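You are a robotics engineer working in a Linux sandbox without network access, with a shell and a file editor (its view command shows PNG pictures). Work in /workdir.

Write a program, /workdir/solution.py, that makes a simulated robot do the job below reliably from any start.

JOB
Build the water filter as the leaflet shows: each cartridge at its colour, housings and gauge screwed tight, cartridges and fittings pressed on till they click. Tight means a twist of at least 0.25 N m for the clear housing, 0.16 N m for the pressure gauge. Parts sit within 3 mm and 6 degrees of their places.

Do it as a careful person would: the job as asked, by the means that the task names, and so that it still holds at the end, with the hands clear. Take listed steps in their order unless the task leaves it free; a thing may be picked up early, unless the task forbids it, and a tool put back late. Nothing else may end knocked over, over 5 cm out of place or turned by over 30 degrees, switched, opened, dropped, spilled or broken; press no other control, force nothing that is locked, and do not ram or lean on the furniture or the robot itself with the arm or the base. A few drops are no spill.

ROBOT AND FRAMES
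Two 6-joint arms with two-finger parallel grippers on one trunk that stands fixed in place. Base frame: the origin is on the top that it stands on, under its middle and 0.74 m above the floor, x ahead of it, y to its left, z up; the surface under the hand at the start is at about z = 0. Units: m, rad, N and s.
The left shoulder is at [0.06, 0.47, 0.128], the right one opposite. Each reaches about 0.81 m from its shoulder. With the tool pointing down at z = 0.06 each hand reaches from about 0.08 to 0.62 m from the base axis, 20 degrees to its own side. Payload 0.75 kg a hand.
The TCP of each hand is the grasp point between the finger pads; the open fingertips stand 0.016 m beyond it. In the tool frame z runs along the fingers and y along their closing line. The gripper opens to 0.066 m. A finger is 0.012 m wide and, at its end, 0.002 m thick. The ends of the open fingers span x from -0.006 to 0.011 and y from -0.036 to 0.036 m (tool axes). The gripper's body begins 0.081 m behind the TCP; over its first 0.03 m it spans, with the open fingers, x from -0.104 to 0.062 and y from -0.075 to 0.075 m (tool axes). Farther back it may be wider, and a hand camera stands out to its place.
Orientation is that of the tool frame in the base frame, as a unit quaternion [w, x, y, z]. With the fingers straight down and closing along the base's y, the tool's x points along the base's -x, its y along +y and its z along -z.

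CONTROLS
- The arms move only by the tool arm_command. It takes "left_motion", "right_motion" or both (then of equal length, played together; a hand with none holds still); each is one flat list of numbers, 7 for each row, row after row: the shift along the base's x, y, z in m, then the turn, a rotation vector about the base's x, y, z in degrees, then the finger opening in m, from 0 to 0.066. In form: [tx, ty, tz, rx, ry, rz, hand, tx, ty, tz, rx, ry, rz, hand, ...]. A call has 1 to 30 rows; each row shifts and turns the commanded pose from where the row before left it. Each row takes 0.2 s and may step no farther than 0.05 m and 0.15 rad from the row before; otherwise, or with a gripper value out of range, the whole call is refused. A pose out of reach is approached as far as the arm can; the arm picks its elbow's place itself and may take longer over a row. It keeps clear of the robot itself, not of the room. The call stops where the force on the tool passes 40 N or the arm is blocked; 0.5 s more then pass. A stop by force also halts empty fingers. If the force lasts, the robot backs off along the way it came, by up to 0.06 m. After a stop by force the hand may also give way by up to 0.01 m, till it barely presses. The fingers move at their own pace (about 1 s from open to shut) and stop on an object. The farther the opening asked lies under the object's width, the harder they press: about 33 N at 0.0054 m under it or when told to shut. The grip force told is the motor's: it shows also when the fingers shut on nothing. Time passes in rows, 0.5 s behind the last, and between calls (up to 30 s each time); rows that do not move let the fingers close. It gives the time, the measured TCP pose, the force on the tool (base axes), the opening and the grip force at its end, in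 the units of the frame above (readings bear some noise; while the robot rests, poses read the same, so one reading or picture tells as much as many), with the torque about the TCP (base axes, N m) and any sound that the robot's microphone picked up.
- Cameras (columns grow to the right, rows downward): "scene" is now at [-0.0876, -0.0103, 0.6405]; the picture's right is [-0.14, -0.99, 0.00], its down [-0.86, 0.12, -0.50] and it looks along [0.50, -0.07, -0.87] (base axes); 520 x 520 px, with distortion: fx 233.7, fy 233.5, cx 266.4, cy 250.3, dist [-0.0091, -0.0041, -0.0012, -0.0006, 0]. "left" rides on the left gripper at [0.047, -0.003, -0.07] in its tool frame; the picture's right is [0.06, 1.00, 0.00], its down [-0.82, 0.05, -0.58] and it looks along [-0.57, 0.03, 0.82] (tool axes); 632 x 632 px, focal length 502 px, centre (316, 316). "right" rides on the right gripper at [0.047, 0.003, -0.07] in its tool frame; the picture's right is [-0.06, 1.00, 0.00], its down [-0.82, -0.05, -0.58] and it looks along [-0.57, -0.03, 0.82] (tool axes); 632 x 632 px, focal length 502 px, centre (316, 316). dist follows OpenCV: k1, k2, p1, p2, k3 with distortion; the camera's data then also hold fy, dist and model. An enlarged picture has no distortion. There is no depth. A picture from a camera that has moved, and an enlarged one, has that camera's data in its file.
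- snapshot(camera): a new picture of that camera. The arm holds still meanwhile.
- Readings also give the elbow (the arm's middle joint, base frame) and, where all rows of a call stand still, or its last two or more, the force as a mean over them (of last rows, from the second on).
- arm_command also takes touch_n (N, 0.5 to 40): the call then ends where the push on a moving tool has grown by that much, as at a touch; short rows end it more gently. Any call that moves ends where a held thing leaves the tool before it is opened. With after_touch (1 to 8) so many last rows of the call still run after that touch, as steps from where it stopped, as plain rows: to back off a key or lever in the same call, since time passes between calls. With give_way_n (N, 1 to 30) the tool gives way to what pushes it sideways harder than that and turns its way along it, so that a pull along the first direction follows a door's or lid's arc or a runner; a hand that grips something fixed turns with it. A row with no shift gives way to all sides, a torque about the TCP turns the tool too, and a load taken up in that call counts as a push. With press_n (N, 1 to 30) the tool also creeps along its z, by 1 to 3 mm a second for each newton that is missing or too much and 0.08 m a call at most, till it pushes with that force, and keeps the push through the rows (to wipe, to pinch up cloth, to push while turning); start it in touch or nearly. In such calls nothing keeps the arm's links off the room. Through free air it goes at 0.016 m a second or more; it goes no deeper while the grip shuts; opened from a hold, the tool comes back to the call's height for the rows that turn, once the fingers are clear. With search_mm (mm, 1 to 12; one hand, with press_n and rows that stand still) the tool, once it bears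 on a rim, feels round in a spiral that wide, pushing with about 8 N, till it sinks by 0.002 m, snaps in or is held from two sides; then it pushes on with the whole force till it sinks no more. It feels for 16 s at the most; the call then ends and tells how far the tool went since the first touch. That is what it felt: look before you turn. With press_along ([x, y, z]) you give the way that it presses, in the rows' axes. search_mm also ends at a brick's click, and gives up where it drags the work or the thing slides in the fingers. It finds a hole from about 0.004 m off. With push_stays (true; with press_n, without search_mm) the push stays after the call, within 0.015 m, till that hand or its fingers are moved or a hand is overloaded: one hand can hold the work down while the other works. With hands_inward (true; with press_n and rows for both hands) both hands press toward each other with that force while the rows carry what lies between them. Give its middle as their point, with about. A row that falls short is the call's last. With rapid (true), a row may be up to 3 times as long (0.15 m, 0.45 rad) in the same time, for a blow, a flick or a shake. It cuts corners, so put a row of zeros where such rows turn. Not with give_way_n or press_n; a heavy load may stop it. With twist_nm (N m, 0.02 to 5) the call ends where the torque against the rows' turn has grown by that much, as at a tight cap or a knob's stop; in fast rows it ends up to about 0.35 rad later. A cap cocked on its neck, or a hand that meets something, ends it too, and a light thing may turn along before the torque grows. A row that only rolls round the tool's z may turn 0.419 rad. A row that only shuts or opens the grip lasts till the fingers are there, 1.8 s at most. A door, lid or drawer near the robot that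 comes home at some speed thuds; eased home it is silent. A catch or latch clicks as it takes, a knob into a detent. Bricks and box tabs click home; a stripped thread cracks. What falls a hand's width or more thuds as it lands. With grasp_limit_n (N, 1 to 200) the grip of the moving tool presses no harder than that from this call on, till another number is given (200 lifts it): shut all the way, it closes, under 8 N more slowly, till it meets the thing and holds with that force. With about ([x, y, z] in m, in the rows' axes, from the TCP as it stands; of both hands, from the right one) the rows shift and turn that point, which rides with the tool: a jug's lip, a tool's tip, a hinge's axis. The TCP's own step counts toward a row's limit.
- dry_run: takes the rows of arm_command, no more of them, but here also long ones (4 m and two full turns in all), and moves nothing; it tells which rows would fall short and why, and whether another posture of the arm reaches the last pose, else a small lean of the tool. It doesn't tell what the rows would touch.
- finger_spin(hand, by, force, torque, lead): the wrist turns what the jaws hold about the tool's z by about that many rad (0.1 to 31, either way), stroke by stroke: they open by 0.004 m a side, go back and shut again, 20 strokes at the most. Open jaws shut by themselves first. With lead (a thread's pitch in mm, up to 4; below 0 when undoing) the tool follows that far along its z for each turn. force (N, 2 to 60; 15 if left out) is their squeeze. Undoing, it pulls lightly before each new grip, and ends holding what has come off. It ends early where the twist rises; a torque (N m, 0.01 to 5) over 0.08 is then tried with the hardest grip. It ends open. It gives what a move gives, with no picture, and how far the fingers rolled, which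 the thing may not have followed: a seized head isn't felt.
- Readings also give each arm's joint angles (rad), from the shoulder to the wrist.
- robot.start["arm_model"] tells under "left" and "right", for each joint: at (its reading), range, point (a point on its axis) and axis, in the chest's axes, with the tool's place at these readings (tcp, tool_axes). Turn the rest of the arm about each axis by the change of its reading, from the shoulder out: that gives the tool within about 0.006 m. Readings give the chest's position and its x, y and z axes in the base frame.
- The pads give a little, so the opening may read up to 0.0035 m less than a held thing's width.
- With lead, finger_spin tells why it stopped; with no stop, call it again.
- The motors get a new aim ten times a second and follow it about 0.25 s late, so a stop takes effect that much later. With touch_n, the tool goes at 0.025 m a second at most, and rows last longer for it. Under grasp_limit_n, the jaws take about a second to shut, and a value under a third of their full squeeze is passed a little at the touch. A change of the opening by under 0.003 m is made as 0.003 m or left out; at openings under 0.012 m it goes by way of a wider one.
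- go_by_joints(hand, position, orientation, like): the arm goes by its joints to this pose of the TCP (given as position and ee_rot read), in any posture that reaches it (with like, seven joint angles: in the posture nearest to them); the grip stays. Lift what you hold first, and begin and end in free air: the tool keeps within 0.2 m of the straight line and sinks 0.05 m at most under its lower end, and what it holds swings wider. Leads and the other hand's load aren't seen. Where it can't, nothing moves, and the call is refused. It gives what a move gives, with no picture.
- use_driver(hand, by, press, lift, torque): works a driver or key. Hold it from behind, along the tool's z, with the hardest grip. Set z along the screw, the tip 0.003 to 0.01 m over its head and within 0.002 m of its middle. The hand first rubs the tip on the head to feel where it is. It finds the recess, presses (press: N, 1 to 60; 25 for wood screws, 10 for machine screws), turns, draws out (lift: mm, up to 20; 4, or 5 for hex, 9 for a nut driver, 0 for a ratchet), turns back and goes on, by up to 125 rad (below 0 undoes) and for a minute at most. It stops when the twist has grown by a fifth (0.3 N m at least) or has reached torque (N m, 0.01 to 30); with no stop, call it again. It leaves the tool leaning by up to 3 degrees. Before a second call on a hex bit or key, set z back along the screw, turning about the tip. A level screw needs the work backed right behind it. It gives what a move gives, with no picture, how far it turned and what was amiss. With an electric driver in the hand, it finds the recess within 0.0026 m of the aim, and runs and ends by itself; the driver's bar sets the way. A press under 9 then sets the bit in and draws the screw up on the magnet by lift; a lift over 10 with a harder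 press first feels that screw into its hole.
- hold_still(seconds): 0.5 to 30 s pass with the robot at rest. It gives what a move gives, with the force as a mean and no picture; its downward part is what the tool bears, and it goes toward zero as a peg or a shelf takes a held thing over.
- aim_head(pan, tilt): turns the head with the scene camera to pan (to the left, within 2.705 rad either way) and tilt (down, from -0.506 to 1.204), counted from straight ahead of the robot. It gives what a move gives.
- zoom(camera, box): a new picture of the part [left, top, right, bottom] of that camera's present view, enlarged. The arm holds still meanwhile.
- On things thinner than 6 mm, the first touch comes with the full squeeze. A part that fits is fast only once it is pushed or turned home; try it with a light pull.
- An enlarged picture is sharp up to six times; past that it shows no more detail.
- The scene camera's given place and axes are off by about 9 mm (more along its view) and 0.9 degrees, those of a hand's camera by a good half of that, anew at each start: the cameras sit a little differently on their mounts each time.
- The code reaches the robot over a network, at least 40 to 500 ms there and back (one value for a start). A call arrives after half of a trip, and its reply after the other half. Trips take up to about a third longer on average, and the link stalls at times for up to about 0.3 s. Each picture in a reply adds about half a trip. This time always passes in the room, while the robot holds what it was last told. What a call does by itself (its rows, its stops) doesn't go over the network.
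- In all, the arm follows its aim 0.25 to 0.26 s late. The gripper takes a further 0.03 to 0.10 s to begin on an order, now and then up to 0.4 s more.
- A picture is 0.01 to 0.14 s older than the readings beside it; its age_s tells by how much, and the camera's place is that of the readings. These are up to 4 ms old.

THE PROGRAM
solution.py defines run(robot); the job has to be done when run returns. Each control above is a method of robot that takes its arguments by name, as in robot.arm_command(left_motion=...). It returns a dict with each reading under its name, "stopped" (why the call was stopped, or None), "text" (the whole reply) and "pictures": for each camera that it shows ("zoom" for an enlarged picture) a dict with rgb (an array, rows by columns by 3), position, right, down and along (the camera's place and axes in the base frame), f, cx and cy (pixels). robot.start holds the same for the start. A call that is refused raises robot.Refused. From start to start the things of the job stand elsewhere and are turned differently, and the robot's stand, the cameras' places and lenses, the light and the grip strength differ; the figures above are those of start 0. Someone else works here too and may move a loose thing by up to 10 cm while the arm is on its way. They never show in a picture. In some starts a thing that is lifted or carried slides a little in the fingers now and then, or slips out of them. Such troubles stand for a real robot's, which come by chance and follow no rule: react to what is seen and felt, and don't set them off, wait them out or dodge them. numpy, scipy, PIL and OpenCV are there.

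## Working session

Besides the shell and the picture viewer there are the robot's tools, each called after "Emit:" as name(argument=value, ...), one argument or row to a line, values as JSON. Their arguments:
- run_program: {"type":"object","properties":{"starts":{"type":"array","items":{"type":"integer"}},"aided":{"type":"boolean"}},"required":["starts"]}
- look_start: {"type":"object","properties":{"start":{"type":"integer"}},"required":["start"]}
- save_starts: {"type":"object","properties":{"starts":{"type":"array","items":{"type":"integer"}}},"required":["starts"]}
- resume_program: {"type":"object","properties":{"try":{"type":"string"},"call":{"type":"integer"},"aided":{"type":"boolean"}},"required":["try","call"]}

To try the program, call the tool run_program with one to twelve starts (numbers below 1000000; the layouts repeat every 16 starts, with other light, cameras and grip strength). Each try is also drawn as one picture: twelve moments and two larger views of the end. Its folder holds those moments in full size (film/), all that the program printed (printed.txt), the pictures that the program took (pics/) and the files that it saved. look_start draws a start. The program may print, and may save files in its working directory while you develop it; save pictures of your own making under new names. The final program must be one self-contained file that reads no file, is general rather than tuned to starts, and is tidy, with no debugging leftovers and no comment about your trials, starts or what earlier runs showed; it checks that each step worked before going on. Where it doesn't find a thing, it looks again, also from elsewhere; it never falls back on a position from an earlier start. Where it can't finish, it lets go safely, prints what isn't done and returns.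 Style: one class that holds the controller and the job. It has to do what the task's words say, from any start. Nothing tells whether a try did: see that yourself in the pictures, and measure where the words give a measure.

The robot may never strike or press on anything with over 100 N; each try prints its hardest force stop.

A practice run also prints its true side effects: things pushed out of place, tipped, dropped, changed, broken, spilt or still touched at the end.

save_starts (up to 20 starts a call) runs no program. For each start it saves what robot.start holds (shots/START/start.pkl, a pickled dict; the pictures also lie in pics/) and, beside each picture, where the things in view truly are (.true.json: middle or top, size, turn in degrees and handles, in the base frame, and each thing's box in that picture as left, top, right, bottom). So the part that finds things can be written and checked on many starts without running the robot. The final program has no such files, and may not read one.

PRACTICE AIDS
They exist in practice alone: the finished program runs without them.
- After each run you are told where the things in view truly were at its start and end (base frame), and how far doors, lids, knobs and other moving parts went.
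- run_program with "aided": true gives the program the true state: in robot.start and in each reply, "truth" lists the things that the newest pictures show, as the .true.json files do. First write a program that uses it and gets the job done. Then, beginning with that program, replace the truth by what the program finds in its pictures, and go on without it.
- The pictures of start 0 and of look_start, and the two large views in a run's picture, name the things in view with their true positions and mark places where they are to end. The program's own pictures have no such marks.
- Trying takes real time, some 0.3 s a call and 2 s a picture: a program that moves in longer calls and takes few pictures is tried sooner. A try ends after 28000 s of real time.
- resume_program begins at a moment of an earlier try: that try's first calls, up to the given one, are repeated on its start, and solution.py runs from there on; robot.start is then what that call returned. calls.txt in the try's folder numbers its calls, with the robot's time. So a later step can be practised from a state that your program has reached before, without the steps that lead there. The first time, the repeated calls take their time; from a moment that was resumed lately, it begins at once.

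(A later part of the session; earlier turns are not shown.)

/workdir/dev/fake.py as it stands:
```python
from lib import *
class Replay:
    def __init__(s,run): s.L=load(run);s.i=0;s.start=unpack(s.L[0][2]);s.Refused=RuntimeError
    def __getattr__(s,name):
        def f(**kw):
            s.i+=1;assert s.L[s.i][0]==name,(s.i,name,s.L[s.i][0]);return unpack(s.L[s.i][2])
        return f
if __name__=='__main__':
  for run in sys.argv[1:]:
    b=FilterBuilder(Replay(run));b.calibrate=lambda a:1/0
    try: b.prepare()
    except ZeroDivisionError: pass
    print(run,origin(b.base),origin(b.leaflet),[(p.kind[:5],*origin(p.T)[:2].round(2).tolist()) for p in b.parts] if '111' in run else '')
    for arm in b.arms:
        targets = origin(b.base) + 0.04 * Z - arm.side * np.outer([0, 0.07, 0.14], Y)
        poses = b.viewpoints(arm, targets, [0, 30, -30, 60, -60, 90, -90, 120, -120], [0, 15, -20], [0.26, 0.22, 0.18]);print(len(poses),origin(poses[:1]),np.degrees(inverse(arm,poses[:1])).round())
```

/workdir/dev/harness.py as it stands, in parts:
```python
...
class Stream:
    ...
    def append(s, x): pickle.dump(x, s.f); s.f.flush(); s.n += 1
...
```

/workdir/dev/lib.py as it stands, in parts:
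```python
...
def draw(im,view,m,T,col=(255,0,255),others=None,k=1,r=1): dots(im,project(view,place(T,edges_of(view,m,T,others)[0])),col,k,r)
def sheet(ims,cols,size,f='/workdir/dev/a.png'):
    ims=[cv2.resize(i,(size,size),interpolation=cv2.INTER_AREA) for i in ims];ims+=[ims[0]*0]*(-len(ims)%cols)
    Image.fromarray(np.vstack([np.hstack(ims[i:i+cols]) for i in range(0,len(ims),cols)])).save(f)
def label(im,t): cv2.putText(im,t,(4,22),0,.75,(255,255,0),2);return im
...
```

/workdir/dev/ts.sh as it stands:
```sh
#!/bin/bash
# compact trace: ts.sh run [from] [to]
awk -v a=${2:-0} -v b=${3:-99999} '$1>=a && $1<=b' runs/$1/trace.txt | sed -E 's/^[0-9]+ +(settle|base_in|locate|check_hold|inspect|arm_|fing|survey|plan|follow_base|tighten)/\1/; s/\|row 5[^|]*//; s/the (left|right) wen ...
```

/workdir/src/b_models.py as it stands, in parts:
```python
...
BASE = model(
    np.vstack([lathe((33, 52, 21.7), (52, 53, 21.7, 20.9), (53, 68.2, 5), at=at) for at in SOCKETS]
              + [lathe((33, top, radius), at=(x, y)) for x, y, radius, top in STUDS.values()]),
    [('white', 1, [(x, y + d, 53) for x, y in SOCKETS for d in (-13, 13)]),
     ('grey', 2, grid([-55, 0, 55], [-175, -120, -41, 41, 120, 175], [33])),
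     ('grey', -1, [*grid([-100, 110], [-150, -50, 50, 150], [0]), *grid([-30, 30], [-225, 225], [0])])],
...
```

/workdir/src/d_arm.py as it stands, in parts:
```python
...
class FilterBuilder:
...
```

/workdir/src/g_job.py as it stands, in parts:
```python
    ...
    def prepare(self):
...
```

Emit:
run_program(
  starts=[128,129,130,131,132,134,137,139],
  aided=true,
)

```text
start 128: the program ran to its end; ended at 185 s after 86 calls; force stops 0; side effects: none; picture: runs/038_start128/film.png
truly, at the start (base frame, m): red seal ring middle [0.487, 0.001, 0.015], turned -79.0 degrees; red seal ring middle [0.501, -0.07, 0.015], turned -79.0 degrees; red seal ring middle [0.514, -0.141, 0.015], turned -79.0 degrees; white cartridge middle [0.298, 0.215, 0.044], turned 166.0 degrees; clear housing middle [0.238, -0.279, 0.064], turned -127.0 degrees; black cartridge middle [0.246, 0.097, 0.044], turned -93.0 degrees; clear housing middle [0.384, -0.32, 0.064], turned -69.0 degrees; green cartridge middle [0.456, 0.182, 0.044], turned 101.0 degrees; clear housing middle [0.516, -0.246, 0.064], turned 97.0 degrees; inlet elbow middle [0.174, 0.29, 0.018], turned 120.0 degrees; blue knob middle [0.492, -0.335, 0.014], turned -11.0 degrees; swan neck spout middle [0.294, -0.445, 0.07], turned 174.0 degrees; yellow month wheel middle [0.174, 0.22, 0.007], turned -121.0 degrees; pressure gauge middle [0.354, 0.334, 0.017], turned -21.0 degrees; filter base middle [0.365, -0.05, 0.035], turned -90.0 degrees; ring rest middle [0.501, -0.07, 0.006], turned -79.0 degrees
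truly, at the end (base frame, m): red seal ring middle [0.487, 0.001, 0.015], turned -79.0 degrees; red seal ring middle [0.501, -0.07, 0.015], turned -79.0 degrees; red seal ring middle [0.514, -0.141, 0.015], turned -79.0 degrees; white cartridge middle [0.298, 0.215, 0.044], turned 166.0 degrees; clear housing middle [0.238, -0.279, 0.064], turned -127.0 degrees; black cartridge middle [0.246, 0.097, 0.044], turned -93.0 degrees; clear housing middle [0.384, -0.32, 0.064], turned -69.0 degrees; green cartridge middle [0.456, 0.182, 0.044], turned 101.0 degrees; clear housing middle [0.516, -0.246, 0.064], turned 97.0 degrees; inlet elbow middle [0.174, 0.29, 0.018], turned 120.0 degrees; blue knob middle [0.492, -0.335, 0.014], turned -11.0 degrees; swan neck spout middle [0.294, -0.445, 0.07], turned 174.0 degrees; yellow month wheel middle [0.174, 0.22, 0.007], turned -121.0 degrees; pressure gauge middle [0.354, 0.334, 0.017], turned -21.0 degrees; filter base middle [0.365, -0.05, 0.035], turned -90.0 degrees; ring rest middle [0.501, -0.07, 0.006], turned -79.0 degrees
rec)
         ~~~~^^^^^
  File "solution.py", line 1548, in run
    FilterBuilder(robot).build()
    ~~~~~~~~~~~~~~~~~~~~~~~~~~^^
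  File "solution.py", line 1670, in build
    self.prepare(); rng = np.random.default_rng(int(abs(self.base[0, 3]) * 1e7))
    ~~~~~~~~~~~~^^
  File "solution.py", line 1506, in prepare
    self.calibrate(arm)
    ~~~~~~~~~~~~~~^^^^^
  File "solution.py", line 1588, in g
    _S.q = []; r = f(self, *a, **k)
                   ~^^^^^^^^^^^^^^^
  File "solution.py", line 894, in calibrate
    raise Setback(f'the {arm.hand} camera does not see the base and the fingers well enough')
<run_path>.Setback: the right camera does not see the base and the fingers well enough

cpu 35 237 MB

start 129: the program ran to its end; ended at 397 s after 213 calls; force stops 0; side effects: none; picture: runs/038_start129/film.png
truly, at the start (base frame, m): red seal ring middle [0.475, 0.054, 0.015], turned -75.0 degrees; red seal ring middle [0.494, -0.015, 0.015], turned -75.0 degrees; red seal ring middle [0.513, -0.085, 0.015], turned -75.0 degrees; white cartridge middle [0.212, 0.302, 0.044], turned 68.0 degrees; clear housing middle [0.225, -0.388, 0.064], turned -47.0 degrees; black cartridge middle [0.164, 0.109, 0.044], turned -165.0 degrees; clear housing middle [0.237, -0.268, 0.064], turned -133.0 degrees; green cartridge middle [0.385, 0.249, 0.044], turned 101.0 degrees; clear housing middle [0.454, -0.22, 0.064], turned 11.0 degrees; inlet elbow middle [0.085, 0.193, 0.018], turned 46.0 degrees; blue knob middle [0.126, -0.218, 0.014], turned 171.0 degrees; swan neck spout middle [0.452, -0.37, 0.07], turned 27.0 degrees; yellow month wheel middle [0.325, 0.267, 0.007], turned 88.0 degrees; pressure gauge middle [0.367, 0.37, 0.017], turned 90.0 degrees; scrap tray middle [0.405, -0.64, 0.011], turned -90.0 degrees; valve cartridge middle [0.305, -0.67, 0.03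], turned -90.0 degrees
truly, at the end (base frame, m): red seal ring middle [0.475, 0.054, 0.015], turned -75.0 degrees; red seal ring middle [0.494, -0.015, 0.015], turned -75.0 degrees; red seal ring middle [0.513, -0.085, 0.015], turned -75.0 degrees; white cartridge middle [0.212, 0.302, 0.044], turned 68.0 degrees; clear housing middle [0.225, -0.388, 0.064], turned -47.0 degrees; black cartridge middle [0.164, 0.109, 0.044], turned -165.0 degrees; clear housing middle [0.164, -0.155, 0.064], turned -147.0 degrees; green cartridge middle [0.385, 0.249, 0.044], turned 101.0 degrees; clear housing middle [0.454, -0.22, 0.064], turned 11.0 degrees; inlet elbow middle [0.115, 0.147, 0.011], turned 153.0 degrees; blue knob middle [0.364, -0.23, 0.015], turned 161.0 degrees; swan neck spout middle [0.35, -0.184, 0.104], turned -89.0 degrees; yellow month wheel middle [0.287, 0.306, 0.007], turned 12.0 degrees; pressure gauge middle [0.378, 0.367, 0.02], turned 8.0 degrees; filter base middle [0.315, 0.0, 0.035], turned -90.0 degrees; foot gasket middle [0.215, -0.56, 0.014], turned -90.0 degrees
spout True
cpu 60 259 MB

start 130: the program ran to its end; ended at 462 s after 221 calls; force stops 0; side effects: none; picture: runs/038_start130/film.png
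truly, at the start (base frame, m): red seal ring middle [0.449, -0.014, 0.015], turned -78.0 degrees; red seal ring middle [0.464, -0.084, 0.015], turned -78.0 degrees; red seal ring middle [0.479, -0.155, 0.015], turned -78.0 degrees; white cartridge middle [0.213, 0.296, 0.044], turned 139.0 degrees; clear housing middle [0.116, -0.274, 0.064], turned 18.0 degrees; black cartridge middle [0.095, 0.18, 0.044], turned -46.0 degrees; clear housing middle [0.295, -0.295, 0.064], turned -19.0 degrees; green cartridge middle [0.31, 0.26, 0.044], turned -154.0 degrees; clear housing middle [0.438, -0.252, 0.064], turned 136.0 degrees; inlet elbow middle [0.394, 0.263, 0.018], turned 179.0 degrees; blue knob middle [0.375, -0.394, 0.014], turned 100.0 degrees; swan neck spout middle [0.085, -0.098, 0.07], turned 148.0 degrees; yellow month wheel middle [0.132, 0.044, 0.007], turned 42.0 degrees; pressure gauge middle [0.422, 0.429, 0.017], turned -165.0 degrees; filter base middle [0.315, 0.0, 0.035], turned -90.0 degrees; ring rest middle [0.464, -0.084, 0.006], turned -78.0 degrees
truly, at the end (base frame, m): red seal ring middle [0.449, -0.014, 0.015], turned -78.0 degrees; red seal ring middle [0.464, -0.084, 0.015], turned -78.0 degrees; red seal ring middle [0.479, -0.155, 0.015], turned -78.0 degrees; white cartridge middle [0.213, 0.296, 0.044], turned 139.0 degrees; clear housing middle [0.116, -0.274, 0.064], turned 18.0 degrees; black cartridge middle [0.095, 0.18, 0.044], turned -46.0 degrees; clear housing middle [0.295, -0.295, 0.064], turned -19.0 degrees; green cartridge middle [0.338, 0.423, 0.018], turned 64.0 degrees; clear housing middle [0.438, -0.252, 0.064], turned 136.0 degrees; inlet elbow middle [0.208, 0.341, 0.011], turned 34.0 degrees; blue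 knob middle [0.375, -0.394, 0.014], turned 100.0 degrees; swan neck spout middle [0.35, -0.184, 0.104], turned -90.0 degrees; yellow month wheel middle [0.112, -0.07, 0.007], turned 52.0 degrees; pressure gauge middle [0.116, 0.215, 0.02], turned 130.0 degrees; foot gasket middle [0.215, -0.56, 0.014], turned -90.0 degrees; foot flange middle [0.305, -0.58, 0.006], turned -90.0 degrees
spout True
cpu 62 259 MB

start 131: the program ran to its end; ended at 421 s after 209 calls; force stops 0; side effects: none; picture: runs/038_start131/film.png
truly, at the start (base frame, m): red seal ring middle [0.481, 0.057, 0.015], turned -75.0 degrees; red seal ring middle [0.5, -0.013, 0.015], turned -75.0 degrees; red seal ring middle [0.519, -0.082, 0.015], turned -75.0 degrees; white cartridge middle [0.353, 0.248, 0.044], turned -25.0 degrees; clear housing middle [0.223, -0.364, 0.064], turned 161.0 degrees; black cartridge middle [0.19, 0.16, 0.044], turned -118.0 degrees; clear housing middle [0.256, -0.252, 0.064], turned -148.0 degrees; green cartridge middle [0.435, 0.226, 0.044], turned -99.0 degrees; clear housing middle [0.501, -0.202, 0.064], turned -30.0 degrees; inlet elbow middle [0.247, 0.423, 0.018], turned 104.0 degrees; blue knob middle [0.118, 0.036, 0.014], turned 105.0 degrees; swan neck spout middle [0.112, -0.166, 0.07], turned 138.0 degrees; yellow month wheel middle [0.177, 0.234, 0.007], turned 157.0 degrees; pressure gauge middle [0.283, 0.326, 0.017], turned 55.0 degrees; filter base middle [0.315, 0.0, 0.035], turned -90.0 degrees; ring rest middle [0.5, -0.013, 0.006], turned -75.0 degrees
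truly, at the end (base frame, m): red seal ring middle [0.481, 0.057, 0.015], turned -75.0 degrees; red seal ring middle [0.5, -0.013, 0.015], turned -75.0 degrees; red seal ring middle [0.519, -0.082, 0.015], turned -75.0 degrees; white cartridge middle [0.296, 0.22, 0.037], turned -131.0 degrees; clear housing middle [0.223, -0.364, 0.064], turned 161.0 degrees; black cartridge middle [0.19, 0.16, 0.044], turned -118.0 degrees; clear housing middle [0.256, -0.252, 0.064], turned -148.0 degrees; green cartridge middle [0.435, 0.226, 0.044], turned -99.0 degrees; clear housing middle [0.501, -0.202, 0.064], turned -30.0 degrees; inlet elbow middle [0.215, -0.025, 0.011], turned 111.0 degrees; blue knob middle [0.301, -0.378, 0.014], turned 165.0 degrees; swan neck spout middle [0.35, -0.184, 0.104], turned -90.0 degrees; yellow month wheel middle [0.197, 0.242, 0.015], turned 112.0 degrees; pressure gauge middle [0.33, 0.358, 0.02], turned 53.0 degrees; foot gasket middle [0.215, -0.56, 0.014], turned -90.0 degrees; foot flange middle [0.305, -0.58, 0.006], turned -90.0 degrees
spout True
cpu 58 252 MB

start 132: the program ran to its end; ended at 419 s after 218 calls; force stops 0; side effects: none; picture: runs/038_start132/film.png
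truly, at the start (base frame, m): red seal ring middle [0.54, -0.013, 0.015], turned -93.0 degrees; red seal ring middle [0.536, -0.084, 0.015], turned -93.0 degrees; red seal ring middle [0.531, -0.156, 0.015], turned -93.0 degrees; white cartridge middle [0.331, 0.273, 0.044], turned -148.0 degrees; clear housing middle [0.207, -0.241, 0.064], turned -25.0 degrees; black cartridge middle [0.256, 0.207, 0.044], turned -44.0 degrees; clear housing middle [0.26, -0.343, 0.064], turned -61.0 degrees; green cartridge middle [0.445, 0.196, 0.044], turned 124.0 degrees; clear housing middle [0.498, -0.248, 0.064], turned -87.0 degrees; inlet elbow middle [0.207, 0.397, 0.018], turned -48.0 degrees; blue knob middle [0.425, -0.465, 0.014], turned -32.0 degrees; swan neck spout middle [0.393, -0.311, 0.07], turned 117.0 degrees; yellow month wheel middle [0.185, 0.296, 0.007], turned -155.0 degrees; pressure gauge middle [0.479, 0.384, 0.017], turned -106.0 degrees; foot flange middle [0.355, -0.63, 0.006], turned -90.0 degrees; valve cartridge middle [0.355, -0.72, 0.03], turned -90.0 degrees
truly, at the end (base frame, m): red seal ring middle [0.54, -0.013, 0.015], turned -93.0 degrees; red seal ring middle [0.536, -0.084, 0.015], turned -93.0 degrees; red seal ring middle [0.531, -0.156, 0.015], turned -93.0 degrees; white cartridge middle [0.331, 0.273, 0.044], turned -148.0 degrees; clear housing middle [0.207, -0.241, 0.064], turned -25.0 degrees; black cartridge middle [0.235, 0.317, 0.044], turned 23.0 degrees; clear housing middle [0.26, -0.343, 0.064], turned -61.0 degrees; green cartridge middle [0.445, 0.196, 0.044], turned 124.0 degrees; clear housing middle [0.498, -0.248, 0.064], turned -87.0 degrees; inlet elbow middle [0.087, 0.332, 0.011], turned 16.0 degrees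; blue knob middle [0.078, 0.018, 0.015], turned 105.0 degrees; swan neck spout middle [0.401, -0.234, 0.104], turned -89.0 degrees; yellow month wheel middle [0.222, 0.188, 0.015], turned 116.0 degrees; pressure gauge middle [-0.014, 0.087, 0.02], turned -178.0 degrees; foot gasket middle [0.265, -0.61, 0.014], turned -90.0 degrees; slip ring middle [0.265, -0.68, 0.016], turned -90.0 degrees
spout True
cpu 57 257 MB

start 134: the program ran to its end; ended at 104 s after 48 calls; force stops 0; side effects: none; picture: runs/038_start134/film.png
truly, at the start (base frame, m): red seal ring middle [0.431, 0.017, 0.015], turned -105.0 degrees; red seal ring middle [0.412, -0.053, 0.015], turned -105.0 degrees; red seal ring middle [0.394, -0.123, 0.015], turned -105.0 degrees; white cartridge middle [0.299, 0.266, 0.044], turned -119.0 degrees; clear housing middle [0.039, -0.102, 0.064], turned -45.0 degrees; black cartridge middle [0.089, 0.335, 0.044], turned 94.0 degrees; clear housing middle [0.176, -0.282, 0.064], turned -113.0 degrees; green cartridge middle [0.393, 0.15, 0.044], turned -103.0 degrees; clear housing middle [0.371, -0.254, 0.064], turned 32.0 degrees; inlet elbow middle [0.087, 0.207, 0.018], turned 96.0 degrees; blue knob middle [0.212, -0.464, 0.014], turned -13.0 degrees; swan neck spout middle [0.485, -0.295, 0.07], turned -150.0 degrees; yellow month wheel middle [0.185, 0.424, 0.007], turned -115.0 degrees; pressure gauge middle [0.314, 0.341, 0.017], turned -64.0 degrees; leaflet middle [0.527, 0.335, 0.133], turned -90.0 degrees; scrap tray middle [0.355, -0.64, 0.011], turned -90.0 degrees
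truly, at the end (base frame, m): red seal ring middle [0.431, 0.017, 0.015], turned -105.0 degrees; red seal ring middle [0.412, -0.053, 0.015], turned -105.0 degrees; red seal ring middle [0.394, -0.123, 0.015], turned -105.0 degrees; white cartridge middle [0.299, 0.266, 0.044], turned -119.0 degrees; clear housing middle [0.039, -0.102, 0.064], turned -45.0 degrees; black cartridge middle [0.089, 0.335, 0.044], turned 94.0 degrees; clear housing middle [0.176, -0.282, 0.064], turned -113.0 degrees; green cartridge middle [0.393, 0.15, 0.044], turned -103.0 degrees; clear housing middle [0.371, -0.254, 0.064], turned 32.0 degrees; inlet elbow middle [0.087, 0.207, 0.018], turned 96.0 degrees; blue knob middle [0.212, -0.464, 0.014], turned -13.0 degrees; swan neck spout middle [0.485, -0.295, 0.07], turned -150.0 degrees; yellow month wheel middle [0.185, 0.424, 0.007], turned -115.0 degrees; pressure gauge middle [0.314, 0.341, 0.017], turned -64.0 degrees; filter base middle [0.265, 0.0, 0.035], turned -90.0 degrees; foot gasket middle [0.165, -0.56, 0.014], turned -90.0 degrees
(rec)
         ~~~~^^^^^
  File "solution.py", line 1548, in run
    FilterBuilder(robot).build()
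    ~~~~~~~~~~~~~~~~~~~~~~~~~~^^
  File "solution.py", line 1670, in build
    self.prepare(); rng = np.random.default_rng(int(abs(self.base[0, 3]) * 1e7))
    ~~~~~~~~~~~~^^
  File "solution.py", line 1506, in prepare
    self.calibrate(arm)
    ~~~~~~~~~~~~~~^^^^^
  File "solution.py", line 1588, in g
    _S.q = []; r = f(self, *a, **k)
                   ~^^^^^^^^^^^^^^^
  File "solution.py", line 894, in calibrate
    raise Setback(f'the {arm.hand} camera does not see the base and the fingers well enough')
<run_path>.Setback: the left camera does not see the base and the fingers well enough

cpu 15 233 MB

start 137: the program ran to its end; ended at 482 s after 246 calls; force stops 0; side effects: none; picture: runs/038_start137/film.png
truly, at the start (base frame, m): red seal ring middle [0.486, 0.029, 0.015], turned -89.0 degrees; red seal ring middle [0.487, -0.043, 0.015], turned -89.0 degrees; red seal ring middle [0.488, -0.115, 0.015], turned -89.0 degrees; white cartridge middle [0.342, 0.193, 0.044], turned 75.0 degrees; clear housing middle [0.114, -0.312, 0.064], turned 28.0 degrees; black cartridge middle [0.121, 0.038, 0.044], turned 140.0 degrees; clear housing middle [0.235, -0.257, 0.064], turned 157.0 degrees; green cartridge middle [0.415, 0.29, 0.044], turned 49.0 degrees; clear housing middle [0.397, -0.314, 0.064], turned 159.0 degrees; inlet elbow middle [0.176, 0.322, 0.018], turned 107.0 degrees; blue knob middle [0.221, -0.052, 0.014], turned 113.0 degrees; swan neck spout middle [0.632, -0.164, 0.07], turned -23.0 degrees; yellow month wheel middle [0.245, 0.048, 0.007], turned -1.0 degrees; pressure gauge middle [0.344, 0.331, 0.017], turned 131.0 degrees; filter base middle [0.365, -0.05, 0.035], turned -90.0 degrees; ring rest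 middle [0.487, -0.043, 0.006], turned -89.0 degrees
truly, at the end (base frame, m): red seal ring middle [0.486, 0.029, 0.015], turned -89.0 degrees; red seal ring middle [0.487, -0.043, 0.015], turned -89.0 degrees; red seal ring middle [0.488, -0.115, 0.015], turned -89.0 degrees; white cartridge middle [0.218, 0.284, 0.018], turned -74.0 degrees; clear housing middle [0.114, -0.312, 0.064], turned 28.0 degrees; black cartridge middle [0.121, 0.038, 0.044], turned 140.0 degrees; clear housing middle [0.235, -0.257, 0.064], turned 157.0 degrees; green cartridge middle [0.415, 0.29, 0.044], turned 49.0 degrees; clear housing middle [0.397, -0.314, 0.064], turned 159.0 degrees; inlet elbow middle [0.337, 0.247, 0.011], turned 118.0 degrees; blue knob middle [0.378, 0.294, 0.014], turned 147.0 degrees; swan neck spout middle [0.401, -0.234, 0.104], turned -89.0 degrees; yellow month wheel middle [0.185, 0.122, 0.007], turned -53.0 degrees; pressure gauge middle [0.178, 0.229, 0.02], turned -137.0 degrees; foot gasket middle [0.265, -0.61, 0.014], turned -90.0 degrees; slip ring middle [0.265, -0.68, 0.016], turned -90.0 degrees
spout True
cpu 64 257 MB

start 139: the program ran to its end; ended at 433 s after 207 calls; force stops 0; side effects: none; picture: runs/038_start139/film.png
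truly, at the start (base frame, m): red seal ring middle [0.527, 0.011, 0.015], turned -91.0 degrees; red seal ring middle [0.525, -0.061, 0.015], turned -91.0 degrees; red seal ring middle [0.524, -0.133, 0.015], turned -91.0 degrees; white cartridge middle [0.289, 0.22, 0.044], turned -16.0 degrees; clear housing middle [0.209, -0.325, 0.064], turned -99.0 degrees; black cartridge middle [0.14, 0.141, 0.044], turned -6.0 degrees; clear housing middle [0.414, -0.325, 0.064], turned -124.0 degrees; green cartridge middle [0.429, 0.205, 0.044], turned -105.0 degrees; clear housing middle [0.524, -0.224, 0.064], turned -164.0 degrees; inlet elbow middle [0.37, 0.363, 0.018], turned -85.0 degrees; blue knob middle [0.309, -0.444, 0.014], turned 18.0 degrees; swan neck spout middle [0.166, -0.061, 0.07], turned -138.0 degrees; yellow month wheel middle [0.158, 0.356, 0.007], turned 166.0 degrees; pressure gauge middle [0.374, 0.274, 0.017], turned -60.0 degrees; foot flange middle [0.355, -0.63, 0.006], turned -90.0 degrees; valve cartridge middle [0.355, -0.72, 0.03], turned -90.0 degrees
truly, at the end (base frame, m): red seal ring middle [0.527, 0.011, 0.015], turned -91.0 degrees; red seal ring middle [0.525, -0.061, 0.015], turned -91.0 degrees; red seal ring middle [0.524, -0.133, 0.015], turned -91.0 degrees; white cartridge middle [0.289, 0.22, 0.044], turned -16.0 degrees; clear housing middle [0.209, -0.325, 0.064], turned -99.0 degrees; black cartridge middle [0.14, 0.141, 0.044], turned -6.0 degrees; clear housing middle [0.414, -0.325, 0.064], turned -124.0 degrees; green cartridge middle [0.424, 0.183, 0.018], turned 50.0 degrees; clear housing middle [0.524, -0.224, 0.064], turned -164.0 degrees; inlet elbow middle [0.352, 0.301, 0.018], turned -78.0 degrees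; blue knob middle [0.2, -0.131, 0.014], turned 65.0 degrees; swan neck spout middle [0.399, -0.234, 0.104], turned -91.0 degrees; yellow month wheel middle [0.165, 0.249, 0.007], turned 19.0 degrees; pressure gauge middle [0.336, 0.371, 0.017], turned -137.0 degrees; foot gasket middle [0.265, -0.61, 0.014], turned -90.0 degrees; leaflet middle [0.609, 0.284, 0.133], turned -91.0 degrees
spout True
cpu 52 260 MB
```

```bash
cd /workdir; for s in 128 134 129 130 131 132 137 139; do echo "--$s"; dev/ts.sh 038_start$s | cut -c1-900; done | sed 's/DROP/\nDROP/g' | grep -v DROP | cut -c1-700; grep -h DROP runs/038*/trace.txt | cut -c1-120
```

```text
--128
6 find_base q0.53 45 calibrate left [ 0. -0.2 0.1 -1.2 1.9 -1.4] [1.0 -1.0 2.8] [9.3 -12.5 -0.2] q0.79 
--134
6 find_base q0.75 
--129
6 find_base q0.76 42 calibrate left [ 0.1 0.2 0.2 1.3 -0.3 1.3] [2.9 3.4 0.5] [9.6 21.5 1.1] q0.89 80 calibrate right [ 0.2 0.1 0. -4.3 -1.5 -1.7] [5.8 1.5 -7.8] [-7.9 23.5 1.6] q0.90 
91 == spout t202 F[0.0 -0.1 0.0] q0.83 plan right spout at [ 0.427 -0.367] tilt0 c1.4 loc [0.5 -0.3 1.0] L0/0 dyaw-0.2 q0.72 s[0.8 -0.1 -0.6] hold [-1.1 1.0 0.4] L1/1 dyaw-0.5 w0.0079 q0.56 B[-0.4 0.6 0.6] q0.80 s[-0.4 0.1 -1.1] hold [-0.5 0.3 -0.2] L0/0 dyaw-1.0 w0.0079 q0.57 snap B[-0.2 0.4 0.6] q0.77 inspect rel[0.9 -0.5 -3.7] [-0.5 -0.4 -4.6] L0/0 dyaw-1.2 yaw-0.3 q0.69 loc [0.2 1.3 0.5] L0/0 q0.86 s[-0.0 -0.3 -0.6] 140 
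--130
6 find_base q0.49 42 calibrate left [-0.1 0. 0.1 2.4 2.5 0.2] [-2.0 -3.1 5.8] [4.3 9.5 -0.5] q0.81 80 calibrate right [ 0.1 0.4 0.1 -1.7 1.4 -0.3] [0.4 0.1 -1.1] [-6.5 8.2 -0.4] q0.85 
96 == spout t229 F[-0.1 0.0 0.0] q0.74 survey missing ['knob'] q-0.24 plan right spout at [ 0.097 -0.105] tilt8 c2.4 loc [0.4 0.3 0.6] L0/0 dyaw-0.5 q0.64 s[0.2 0.4 0.8] hold [-0.2 1.0 0.4] L1/1 dyaw-0.6 w0.0079 q0.41 B[-0.0 0.1 0.5] q0.77 s[0.1 0.0 0.6] hold [-0.9 0.5 -0.1] L1/0 dyaw0.3 w0.0079 q0.41 B[-0.1 0.1 0.8] q0.83 inspect rel[0.0 -0.6 2.0] [-0.7 0.5 0.2] L0/0 dyaw-0.6 yaw-0.7 q0.61 
128 == spout t285 F[-0.1 -0.0 0.0] q0.74 loc [-0.7 0.5 0.3] L0/0 dyaw-0.2 q0.60 s[-0.1 0.1 0.8] snap B[-0.0 0.3 0.8] q0.82 inspect rel[-0.0 -0.7 0.5] [-0.4 0.6 -0.3] L0/0 dyaw0.3 yaw0.2 q0.57 survey missing ['knob'] q0.20 loc [2.2 1.6 -0.8] L0/0 q0.86 s[0.0 -0.4 -0.4] 168 
--131
6 find_base q0.79 39 calibrate left [-0.1 0.4 -0.2 2.1 -0.6 -3. ] [-1.7 6.3 -16.2] [-14.8 7.0 -0.9] q0.88 74 calibrate right [-0.1 0.4 -0.4 1. -1.2 -2.2] [-3.6 -0.2 0.2] [-21.4 2.7 -1.2] q0.83 
86 == spout t204 F[-0.0 -0.0 0.0] q0.80 plan right spout at [ 0.117 -0.179] tilt0 c1.5 loc [1.1 -0.1 0.5] L0/0 dyaw0.4 q0.69 s[0.3 -1.1 0.4] hold [0.5 2.5 1.0] L1/1 dyaw-0.7 w0.0079 q0.56 B[1.1 1.4 0.5] q0.76 s[-0.6 0.2 0.7] hold [0.6 2.1 0.9] L0/0 dyaw-0.1 w0.0079 q0.50 snap B[1.1 1.4 0.8] q0.69 inspect rel[0.0 -0.4 1.1] [-0.7 0.5 0.2] L0/0 dyaw-0.3 yaw-0.4 q0.66 loc [0.3 0.4 1.3] L0/0 q0.91 s[-1.1 0.1 -1.0] 135 
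--132
6 find_base q0.80 42 calibrate left [-0.5 -0.6 0.2 3.7 -2.4 -0.5] [-1.4 2.8 1.6] [-8.3 3.1 1.7] q0.80 82 calibrate right [ 0.2 -0.1 0.2 -0.4 -2.3 1.1] [0.2 1.6 -4.4] [6.1 0.7 -0.1] q0.83 
94 == spout t204 F[-0.1 0.0 0.0] q0.81 plan right spout at [ 0.415 -0.329] tilt0 c1.6 loc [0.6 0.4 0.9] L0/0 dyaw-1.1 q0.70 s[0.4 -0.6 -0.1] hold [-0.9 -0.2 -0.3] L1/1 dyaw-1.3 w0.0079 q0.49 B[-0.4 0.7 1.1] q0.79 s[-0.1 0.4 -0.9] hold [-1.4 0.8 1.4] L2/1 dyaw-0.9 w0.0080 q0.40 snap B[-0.6 0.9 1.2] q0.77 inspect rel[0.1 -0.2 0.3] [-0.7 0.4 -0.6] L0/0 dyaw-0.1 yaw0.9 q0.57 loc [-0.3 0.9 1.0] L0/0 q0.88 s[-0.7 -0.4 -0.2] 146 
--137
6 find_base q0.76 44 calibrate left [-0.5 0.8 -0.2 6.2 -0. 0.6] [1.8 2.3 12.0] [-3.9 -7.5 0.8] q0.78 77 calibrate right [ 0.2 -0.4 0.3 -2.2 0.1 1.5] [2.4 2.1 4.4] [-2.6 -11.5 1.8] q0.56 
88 == spout t203 F[0.0 0.0 0.0] q0.79 plan right spout at [ 0.604 -0.168] tilt24 c9.0 relay loc [-0.5 -1.0 0.2] L0/0 dyaw-0.7 q0.63 s[-0.1 -1.1 -1.0] hold [0.3 -1.1 -0.2] L2/1 dyaw-0.8 w0.0081 q0.56 s[1.4 -0.1 -0.5] 
110 == spout t244 F[0.0 0.0 0.0] q0.79 plan right spout at [ 0.303 -0.36 ] tilt0 c1.4 loc [-0.7 -1.9 0.1] L0/0 dyaw-1.8 q0.66 s[-0.6 -0.1 -0.3] hold [-0.5 -0.2 0.0] L1/1 dyaw-1.2 w0.0081 q0.49 B[-0.2 -0.4 0.5] q0.78 s[-0.5 -0.2 -0.8] hold [-1.6 -1.2 -0.2] L1/0 dyaw-1.4 w0.0081 q0.46 went[-0.001, -0.0023, -0.0013] hold [-1.1 -0.3 -0.0] L1/0 dyaw-1.3 w0.0081 q0.45 hold [-0.7 -0.6 -0.7] L1/0 dyaw-1.1 w0.0081 q0.46 B[-0.1 -0.8 0.5] q0.74 s[0.2 -0.5 -1.2] hold [-1.0 -0.6 -0.7] L1/0 dyaw-1.0 w0.0081 q0.48 snap B[-0.3 -0.4 0.4] q0.72 inspect rel[0.1 -0.1 0.0] [-0.3 0.4 -0.9] L0/0 dyaw0.9 yaw1.9 q0.63 loc [0.5 -0.5 0.5] L0/0 q0.92 s[1.0 0.8 -0.0] 174 
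--139
6 find_base q0.71 35 calibrate left [ 0.1 0.1 -0.2 -2.9 1.3 -2.5] [-3.9 -0.5 -9.8] [-1.0 6.7 -1.4] q0.58 73 calibrate right [ 0.3 -0.5 -0.1 -1.6 0. -4. ] [-2.1 5.7 -2.5] [8.1 11.0 -0.7] q0.80 
84 == spout t203 F[0.0 0.0 0.0] q0.72 plan right spout at [ 0.189 -0.033] tilt0 c1.8 loc [1.1 -0.6 1.4] L0/0 dyaw1.8 q0.53 s[0.2 -0.2 0.3] hold [1.1 -0.3 0.8] L1/1 dyaw1.8 w0.0080 q0.43 B[0.3 -0.4 0.6] q0.82 s[-0.3 -0.0 -0.4] hold [0.6 -1.6 -0.5] L1/1 dyaw1.3 w0.0080 q0.47 went[-0.0002, -0.0025, -0.0125]|it sank and bears again, or is held from two sides hold [-0.3 -0.7 0.2] L0/0 dyaw1.7 w0.0080 q0.46 snap B[0.4 -0.2 0.9] q0.80 inspect rel[-0.0 -0.4 0.6] [0.1 0.6 -0.3] L0/0 dyaw0.0 yaw-1.0 q0.52 loc [0.1 -0.5 0.2] L0/0 q0.86 s[-0.4 0.6 -1.1] 144 
140 DROP gauge [0.38 0.36 0.  ] {'centre': [0.378, 0.367, 0.02], 'yaw': 8.0, 'tilt': 90}
161 DROP knob [ 0.34 -0.32  0.  ] {'centre': [0.364, -0.23, 0.015], 'yaw': 161.0, 'tilt': 66}
178 DROP wheel [0.3  0.32 0.  ] {'centre': [0.287, 0.306, 0.007], 'yaw': 12.0, 'tilt': 180}
196 DROP elbow [0.14 0.24 0.  ] {'centre': [0.115, 0.147, 0.011], 'yaw': 153.0, 'tilt': 97}
213 DROP housing [ 0.14 -0.16  0.  ] {'centre': [0.164, -0.155, 0.064], 'yaw': -147.0, 'tilt': 0}
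168 DROP gauge [0.14 0.24 0.  ] {'centre': [0.116, 0.215, 0.02], 'yaw': 130.0, 'tilt': 90}
184 DROP wheel [0.14 0.08 0.  ] {'centre': [0.112, -0.07, 0.007], 'yaw': 52.0, 'tilt': 180}
202 DROP elbow [0.3  0.36 0.  ] {'centre': [0.208, 0.341, 0.011], 'yaw': 34.0, 'tilt': 97}
221 DROP green cartridge [0.34 0.36 0.  ] {'centre': [0.338, 0.423, 0.018], 'yaw': 64.0, 'tilt': 90}
135 DROP gauge [0.34 0.36 0.  ] {'centre': [0.33, 0.358, 0.02], 'yaw': 53.0, 'tilt': 90}
155 DROP knob [ 0.34 -0.36  0.  ] {'centre': [0.301, -0.378, 0.014], 'yaw': 165.0, 'tilt': 180}
172 DROP wheel [0.22 0.32 0.  ] {'centre': [0.197, 0.242, 0.015], 'yaw': 112.0, 'tilt': 83}
192 DROP elbow [0.14 0.08 0.  ] {'centre': [0.215, -0.025, 0.011], 'yaw': 111.0, 'tilt': 97}
209 DROP white cartridge [0.26 0.28 0.  ] {'centre': [0.296, 0.22, 0.037], 'yaw': -131.0, 'tilt': 61}
146 DROP gauge [0.14 0.08 0.  ] {'centre': [-0.014, 0.087, 0.02], 'yaw': -178.0, 'tilt': 90}
166 DROP knob [ 0.14 -0.12  0.  ] {'centre': [0.078, 0.018, 0.015], 'yaw': 105.0, 'tilt': 67}
183 DROP wheel [0.14 0.24 0.  ] {'centre': [0.222, 0.188, 0.015], 'yaw': 116.0, 'tilt': 83}
200 DROP elbow [0.22 0.32 0.  ] {'centre': [0.087, 0.332, 0.011], 'yaw': 16.0, 'tilt': 97}
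218 DROP black cartridge [0.22 0.32 0.  ] {'centre': [0.235, 0.317, 0.044], 'yaw': 23.0, 'tilt': 0}
174 DROP gauge [0.18 0.2  0.  ] {'centre': [0.178, 0.229, 0.02], 'yaw': -137.0, 'tilt': 90}
193 DROP knob [0.3  0.36 0.  ] {'centre': [0.378, 0.294, 0.014], 'yaw': 147.0, 'tilt': 0}
212 DROP wheel [0.18 0.12 0.  ] {'centre': [0.185, 0.122, 0.007], 'yaw': -53.0, 'tilt': 0}
229 DROP elbow [0.26 0.36 0.  ] {'centre': [0.337, 0.247, 0.011], 'yaw': 118.0, 'tilt': 97}
246 DROP white cartridge [0.26 0.36 0.  ] {'centre': [0.218, 0.284, 0.018], 'yaw': -74.0, 'tilt': 90}
144 DROP gauge [0.26 0.36 0.  ] {'centre': [0.336, 0.371, 0.017], 'yaw': -137.0, 'tilt': 180}
166 DROP knob [ 0.14 -0.16  0.  ] {'centre': [0.2, -0.131, 0.014], 'yaw': 65.0, 'tilt': 0}
184 DROP wheel [0.18 0.28 0.  ] {'centre': [0.165, 0.249, 0.007], 'yaw': 19.0, 'tilt': 180}
207 DROP green cartridge [0.42 0.28 0.  ] {'centre': [0.424, 0.183, 0.018], 'yaw': 50.0, 'tilt': 90}
```

```bash
cd /workdir/dev; cat > t56.py <<'E'
from fake import *
for run in sys.argv[1:]:
    b=FilterBuilder(Replay(run));reg=b.register;ims=[];ff=b.find_fingers;adj=b.adjust
    def r2(v,s,t):
        T,q=reg(v,s,t);im=v.rgb.copy();draw(im,v,BASE,T,r=2);draw(im,v,BASE,b.base,(0,255,255),r=1);ims.append(label(im,'%.2f'%q));return T,q
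    def f2(a,v): ff(a,v);print('fq %.2f'%a.finger_quality,end=' ')
    def a2(a,v): adj(a,v);print(len(v),end=' ')
    b.register=r2;b.find_fingers=f2;b.adjust=a2
    try: b.prepare()
    except Exception as e: print(repr(e))
    for a in b.arms: print(np.degrees(a.errors[0]).round(1),a.errors[1:])
    sheet(ims[-12:],4,330,f'/workdir/dev/{"ab"[sys.argv.index(run)-1]}.png')
E
python t56.py 038_start128 038_start134
```

```text
fq 0.88 1 fq 0.88 2 fq 0.88 3 4 5 6 7 8 9 10 11 12 12 12 fq 0.30 1 fq 0.30 2 fq 0.39 3 4 5 6 7 8 9 10 10 11 Setback('the right camera does not see the base and the fingers well enough')
[ 0.  -0.2  0.1 -1.2  1.9 -1.4] [[ 0.001  -0.001   0.0028  0.0016 -0.0101 -0.0028]
 [ 0.0093 -0.0125 -0.0002  0.0036  0.001  -0.0007]]
[-0.2 -0.6  0.1  3.5  1.8 -0.9] [[ 0.0012 -0.01   -0.0075 -0.0065  0.0061 -0.0053]
 [ 0.0126 -0.0144  0.0027 -0.0051  0.0048 -0.0099]]
fq 0.48 fq 0.48 fq 0.48 Setback('the left camera does not see the base and the fingers well enough')
[0. 0. 0. 0. 0. 0.] [[0. 0. 0. 0. 0. 0.]
 [0. 0. 0. 0. 0. 0.]]
[0. 0. 0. 0. 0. 0.] [[0. 0. 0. 0. 0. 0.]
 [0. 0. 0. 0. 0. 0.]]
```

View /workdir/dev/b.png

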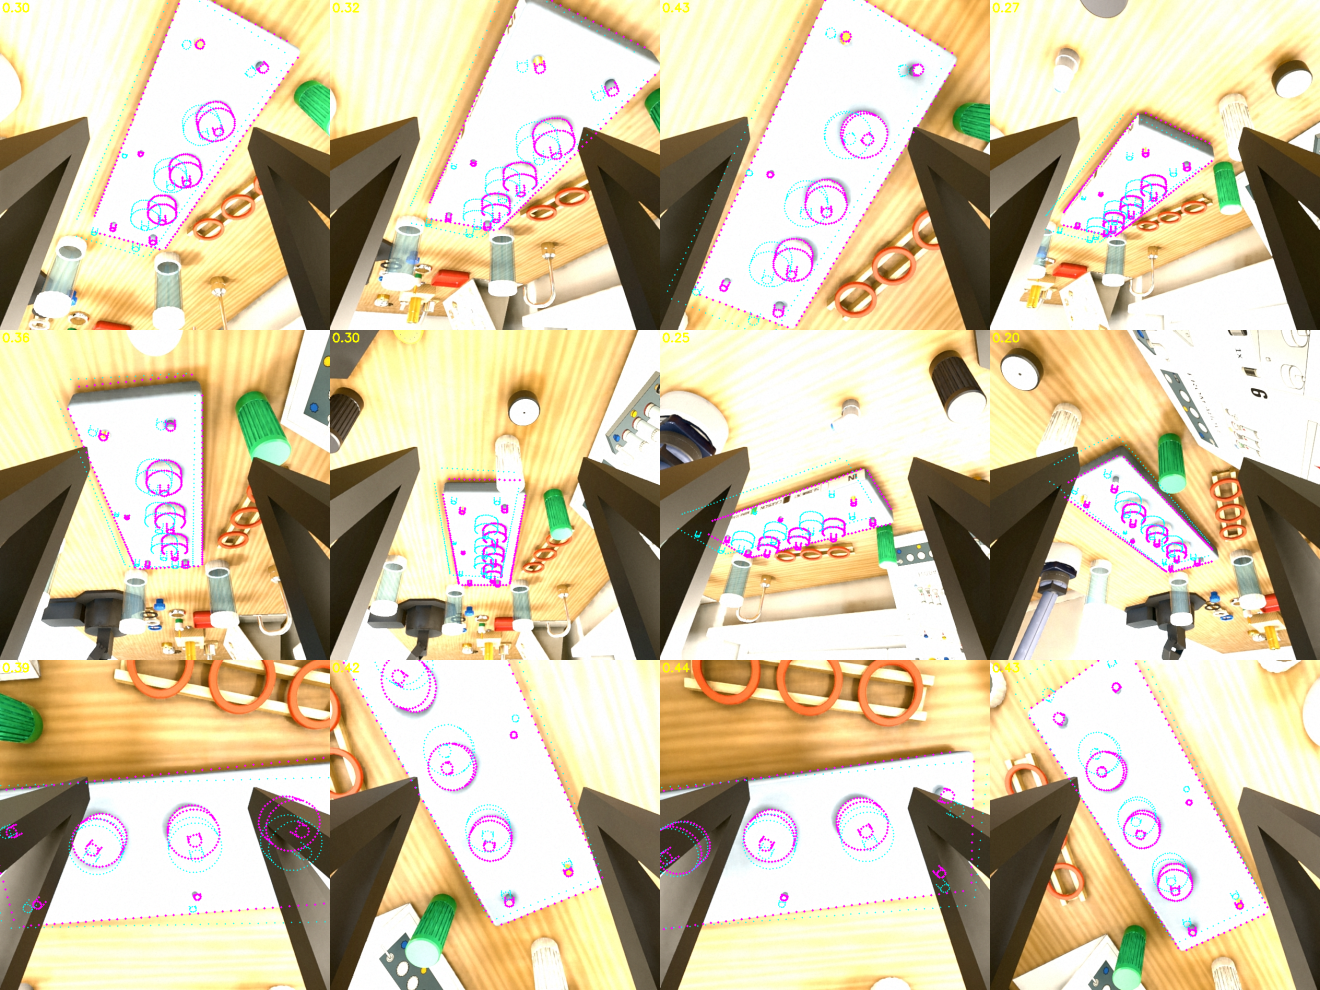

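View /workdir/dev/a.png

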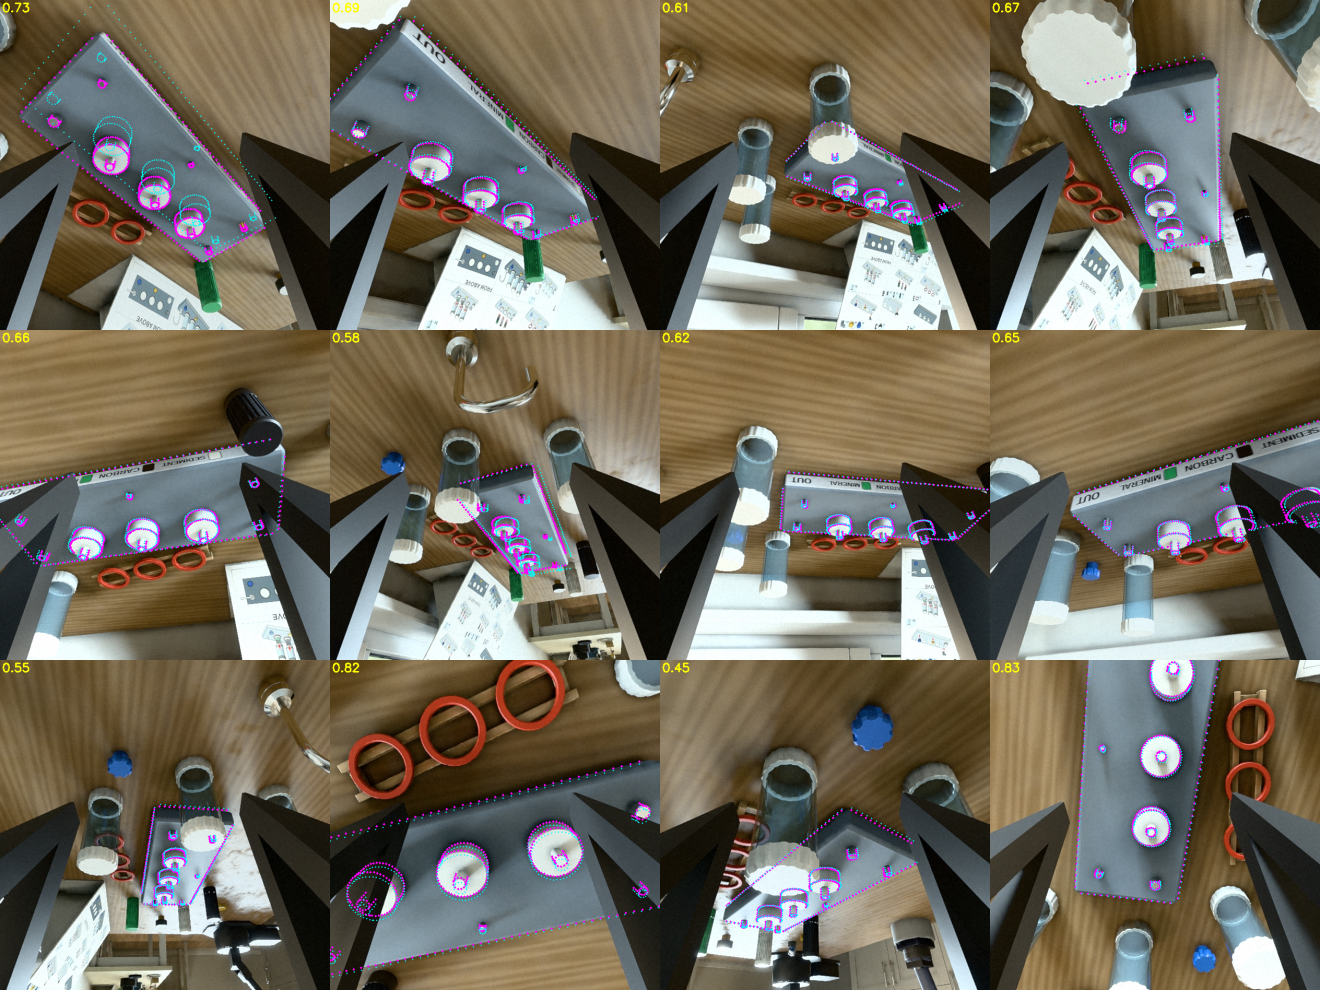

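```bash
cd /workdir/dev; cat > t57.py <<'E'
from lib import *
seen=set()
for d in sorted(glob.glob('/workdir/runs/*_start*'))+sorted(glob.glob('/workdir/shots/*')):
    s=int(re.findall(r'\d+$',d)[0])
    if s in seen: continue
    o=[]
    for c in('scene','left','right'):
        F=sorted(glob.glob(f'{d}/pics/*{c}.png'))[:1]
        if F: im=np.array(Image.open(F[0]).convert('RGB'));o.append(f'{c[0]}{int(np.median(im[...,1]))}/{(im[...,1]>250).mean()*100:.0f}')
    if len(o)==3: seen.add(s);print(s,*o,end=' | ')
E
python t57.py; ls ../runs/038_start134/pics | head -5; ls ../shots
```

```text
1 s109/0 l102/0 r94/0 | 4 s91/0 l68/0 r92/0 | 14 s78/0 l76/0 r94/0 | 2 s101/0 l137/21 r95/0 | 9 s80/3 l73/0 r80/0 | 16 s94/0 l90/1 r89/0 | 17 s93/0 l80/0 r90/7 | 18 s101/4 l79/0 r88/0 | 19 s98/0 l103/0 r108/0 | 20 s115/0 l100/0 r98/0 | 21 s99/0 l71/0 r88/0 | 22 s138/9 l113/0 r118/7 | 23 s119/0 l108/0 r116/1 | 24 s120/0 l121/0 r101/0 | 26 s102/0 l91/0 r122/4 | 29 s86/0 l76/0 r103/0 | 30 s119/0 l106/0 r93/0 | 38 s109/0 l97/2 r106/13 | 7 s88/0 l98/0 r84/0 | 0 s101/0 l86/0 r109/0 | 3 s104/8 l72/0 r98/0 | 5 s106/0 l103/0 r112/3 | 13 s96/0 l88/0 r105/0 | 6 s90/0 l76/0 r88/0 | 27 s103/0 l73/0 r90/0 | 100 s77/0 l69/0 r86/0 | 103 s99/0 l82/0 r99/0 | 104 s115/11 l86/0 r99/0 | 105 s109/0 l139/2 r104/0 | 106 s110/0 l114/0 r105/0 | 107 s112/0 l93/0 r95/0 | 108 s105/0 l98/0 r100/0 | 110 s91/0 l101/0 r88/0 | 111 s115/2 l116/0 r90/0 | 96 s97/5 l82/0 r99/0 | 97 s105/0 l84/0 r82/12 | 98 s106/2 l102/1 r100/0 | 112 s102/0 l113/1 r96/0 | 113 s135/0 l127/1 r125/4 | 114 s112/1 l112/1 r118/0 | 115 s93/3 l97/0 r82/0 | 116 s91/0 l83/0 r89/0 | 118 s97/0 l86/0 r102/2 | 119 s118/0 l112/1 r111/0 | 120 s110/0 l116/1 r92/0 | 121 s100/0 l100/2 r88/0 | 122 s99/0 l85/0 r119/1 | 125 s79/0 l80/0 r92/0 | 127 s79/0 l93/1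 r89/1 | 128 s104/5 l98/0 r99/1 | 129 s83/0 l75/0 r89/0 | 130 s119/0 l82/0 r81/0 | 131 s94/0 l85/0 r113/1 | 132 s107/0 l93/0 r85/0 | 134 s114/0 l229/42 r105/0 | 137 s111/0 l101/0 r111/1 | 139 s120/4 l124/19 r104/0 | 10 s106/0 l116/1 r107/0 | 11 s86/0 l82/0 r92/0 | 12 s132/12 l98/0 r114/0 | 15 s88/0 l68/0 r93/0 | 8 s90/4 l82/0 r84/0 | 000_left.json
000_left.png
000_right.json
000_right.png
000_scene.json
0
1
10
11
12
13
14
15
2
3
4
5
6
7
8
9
```

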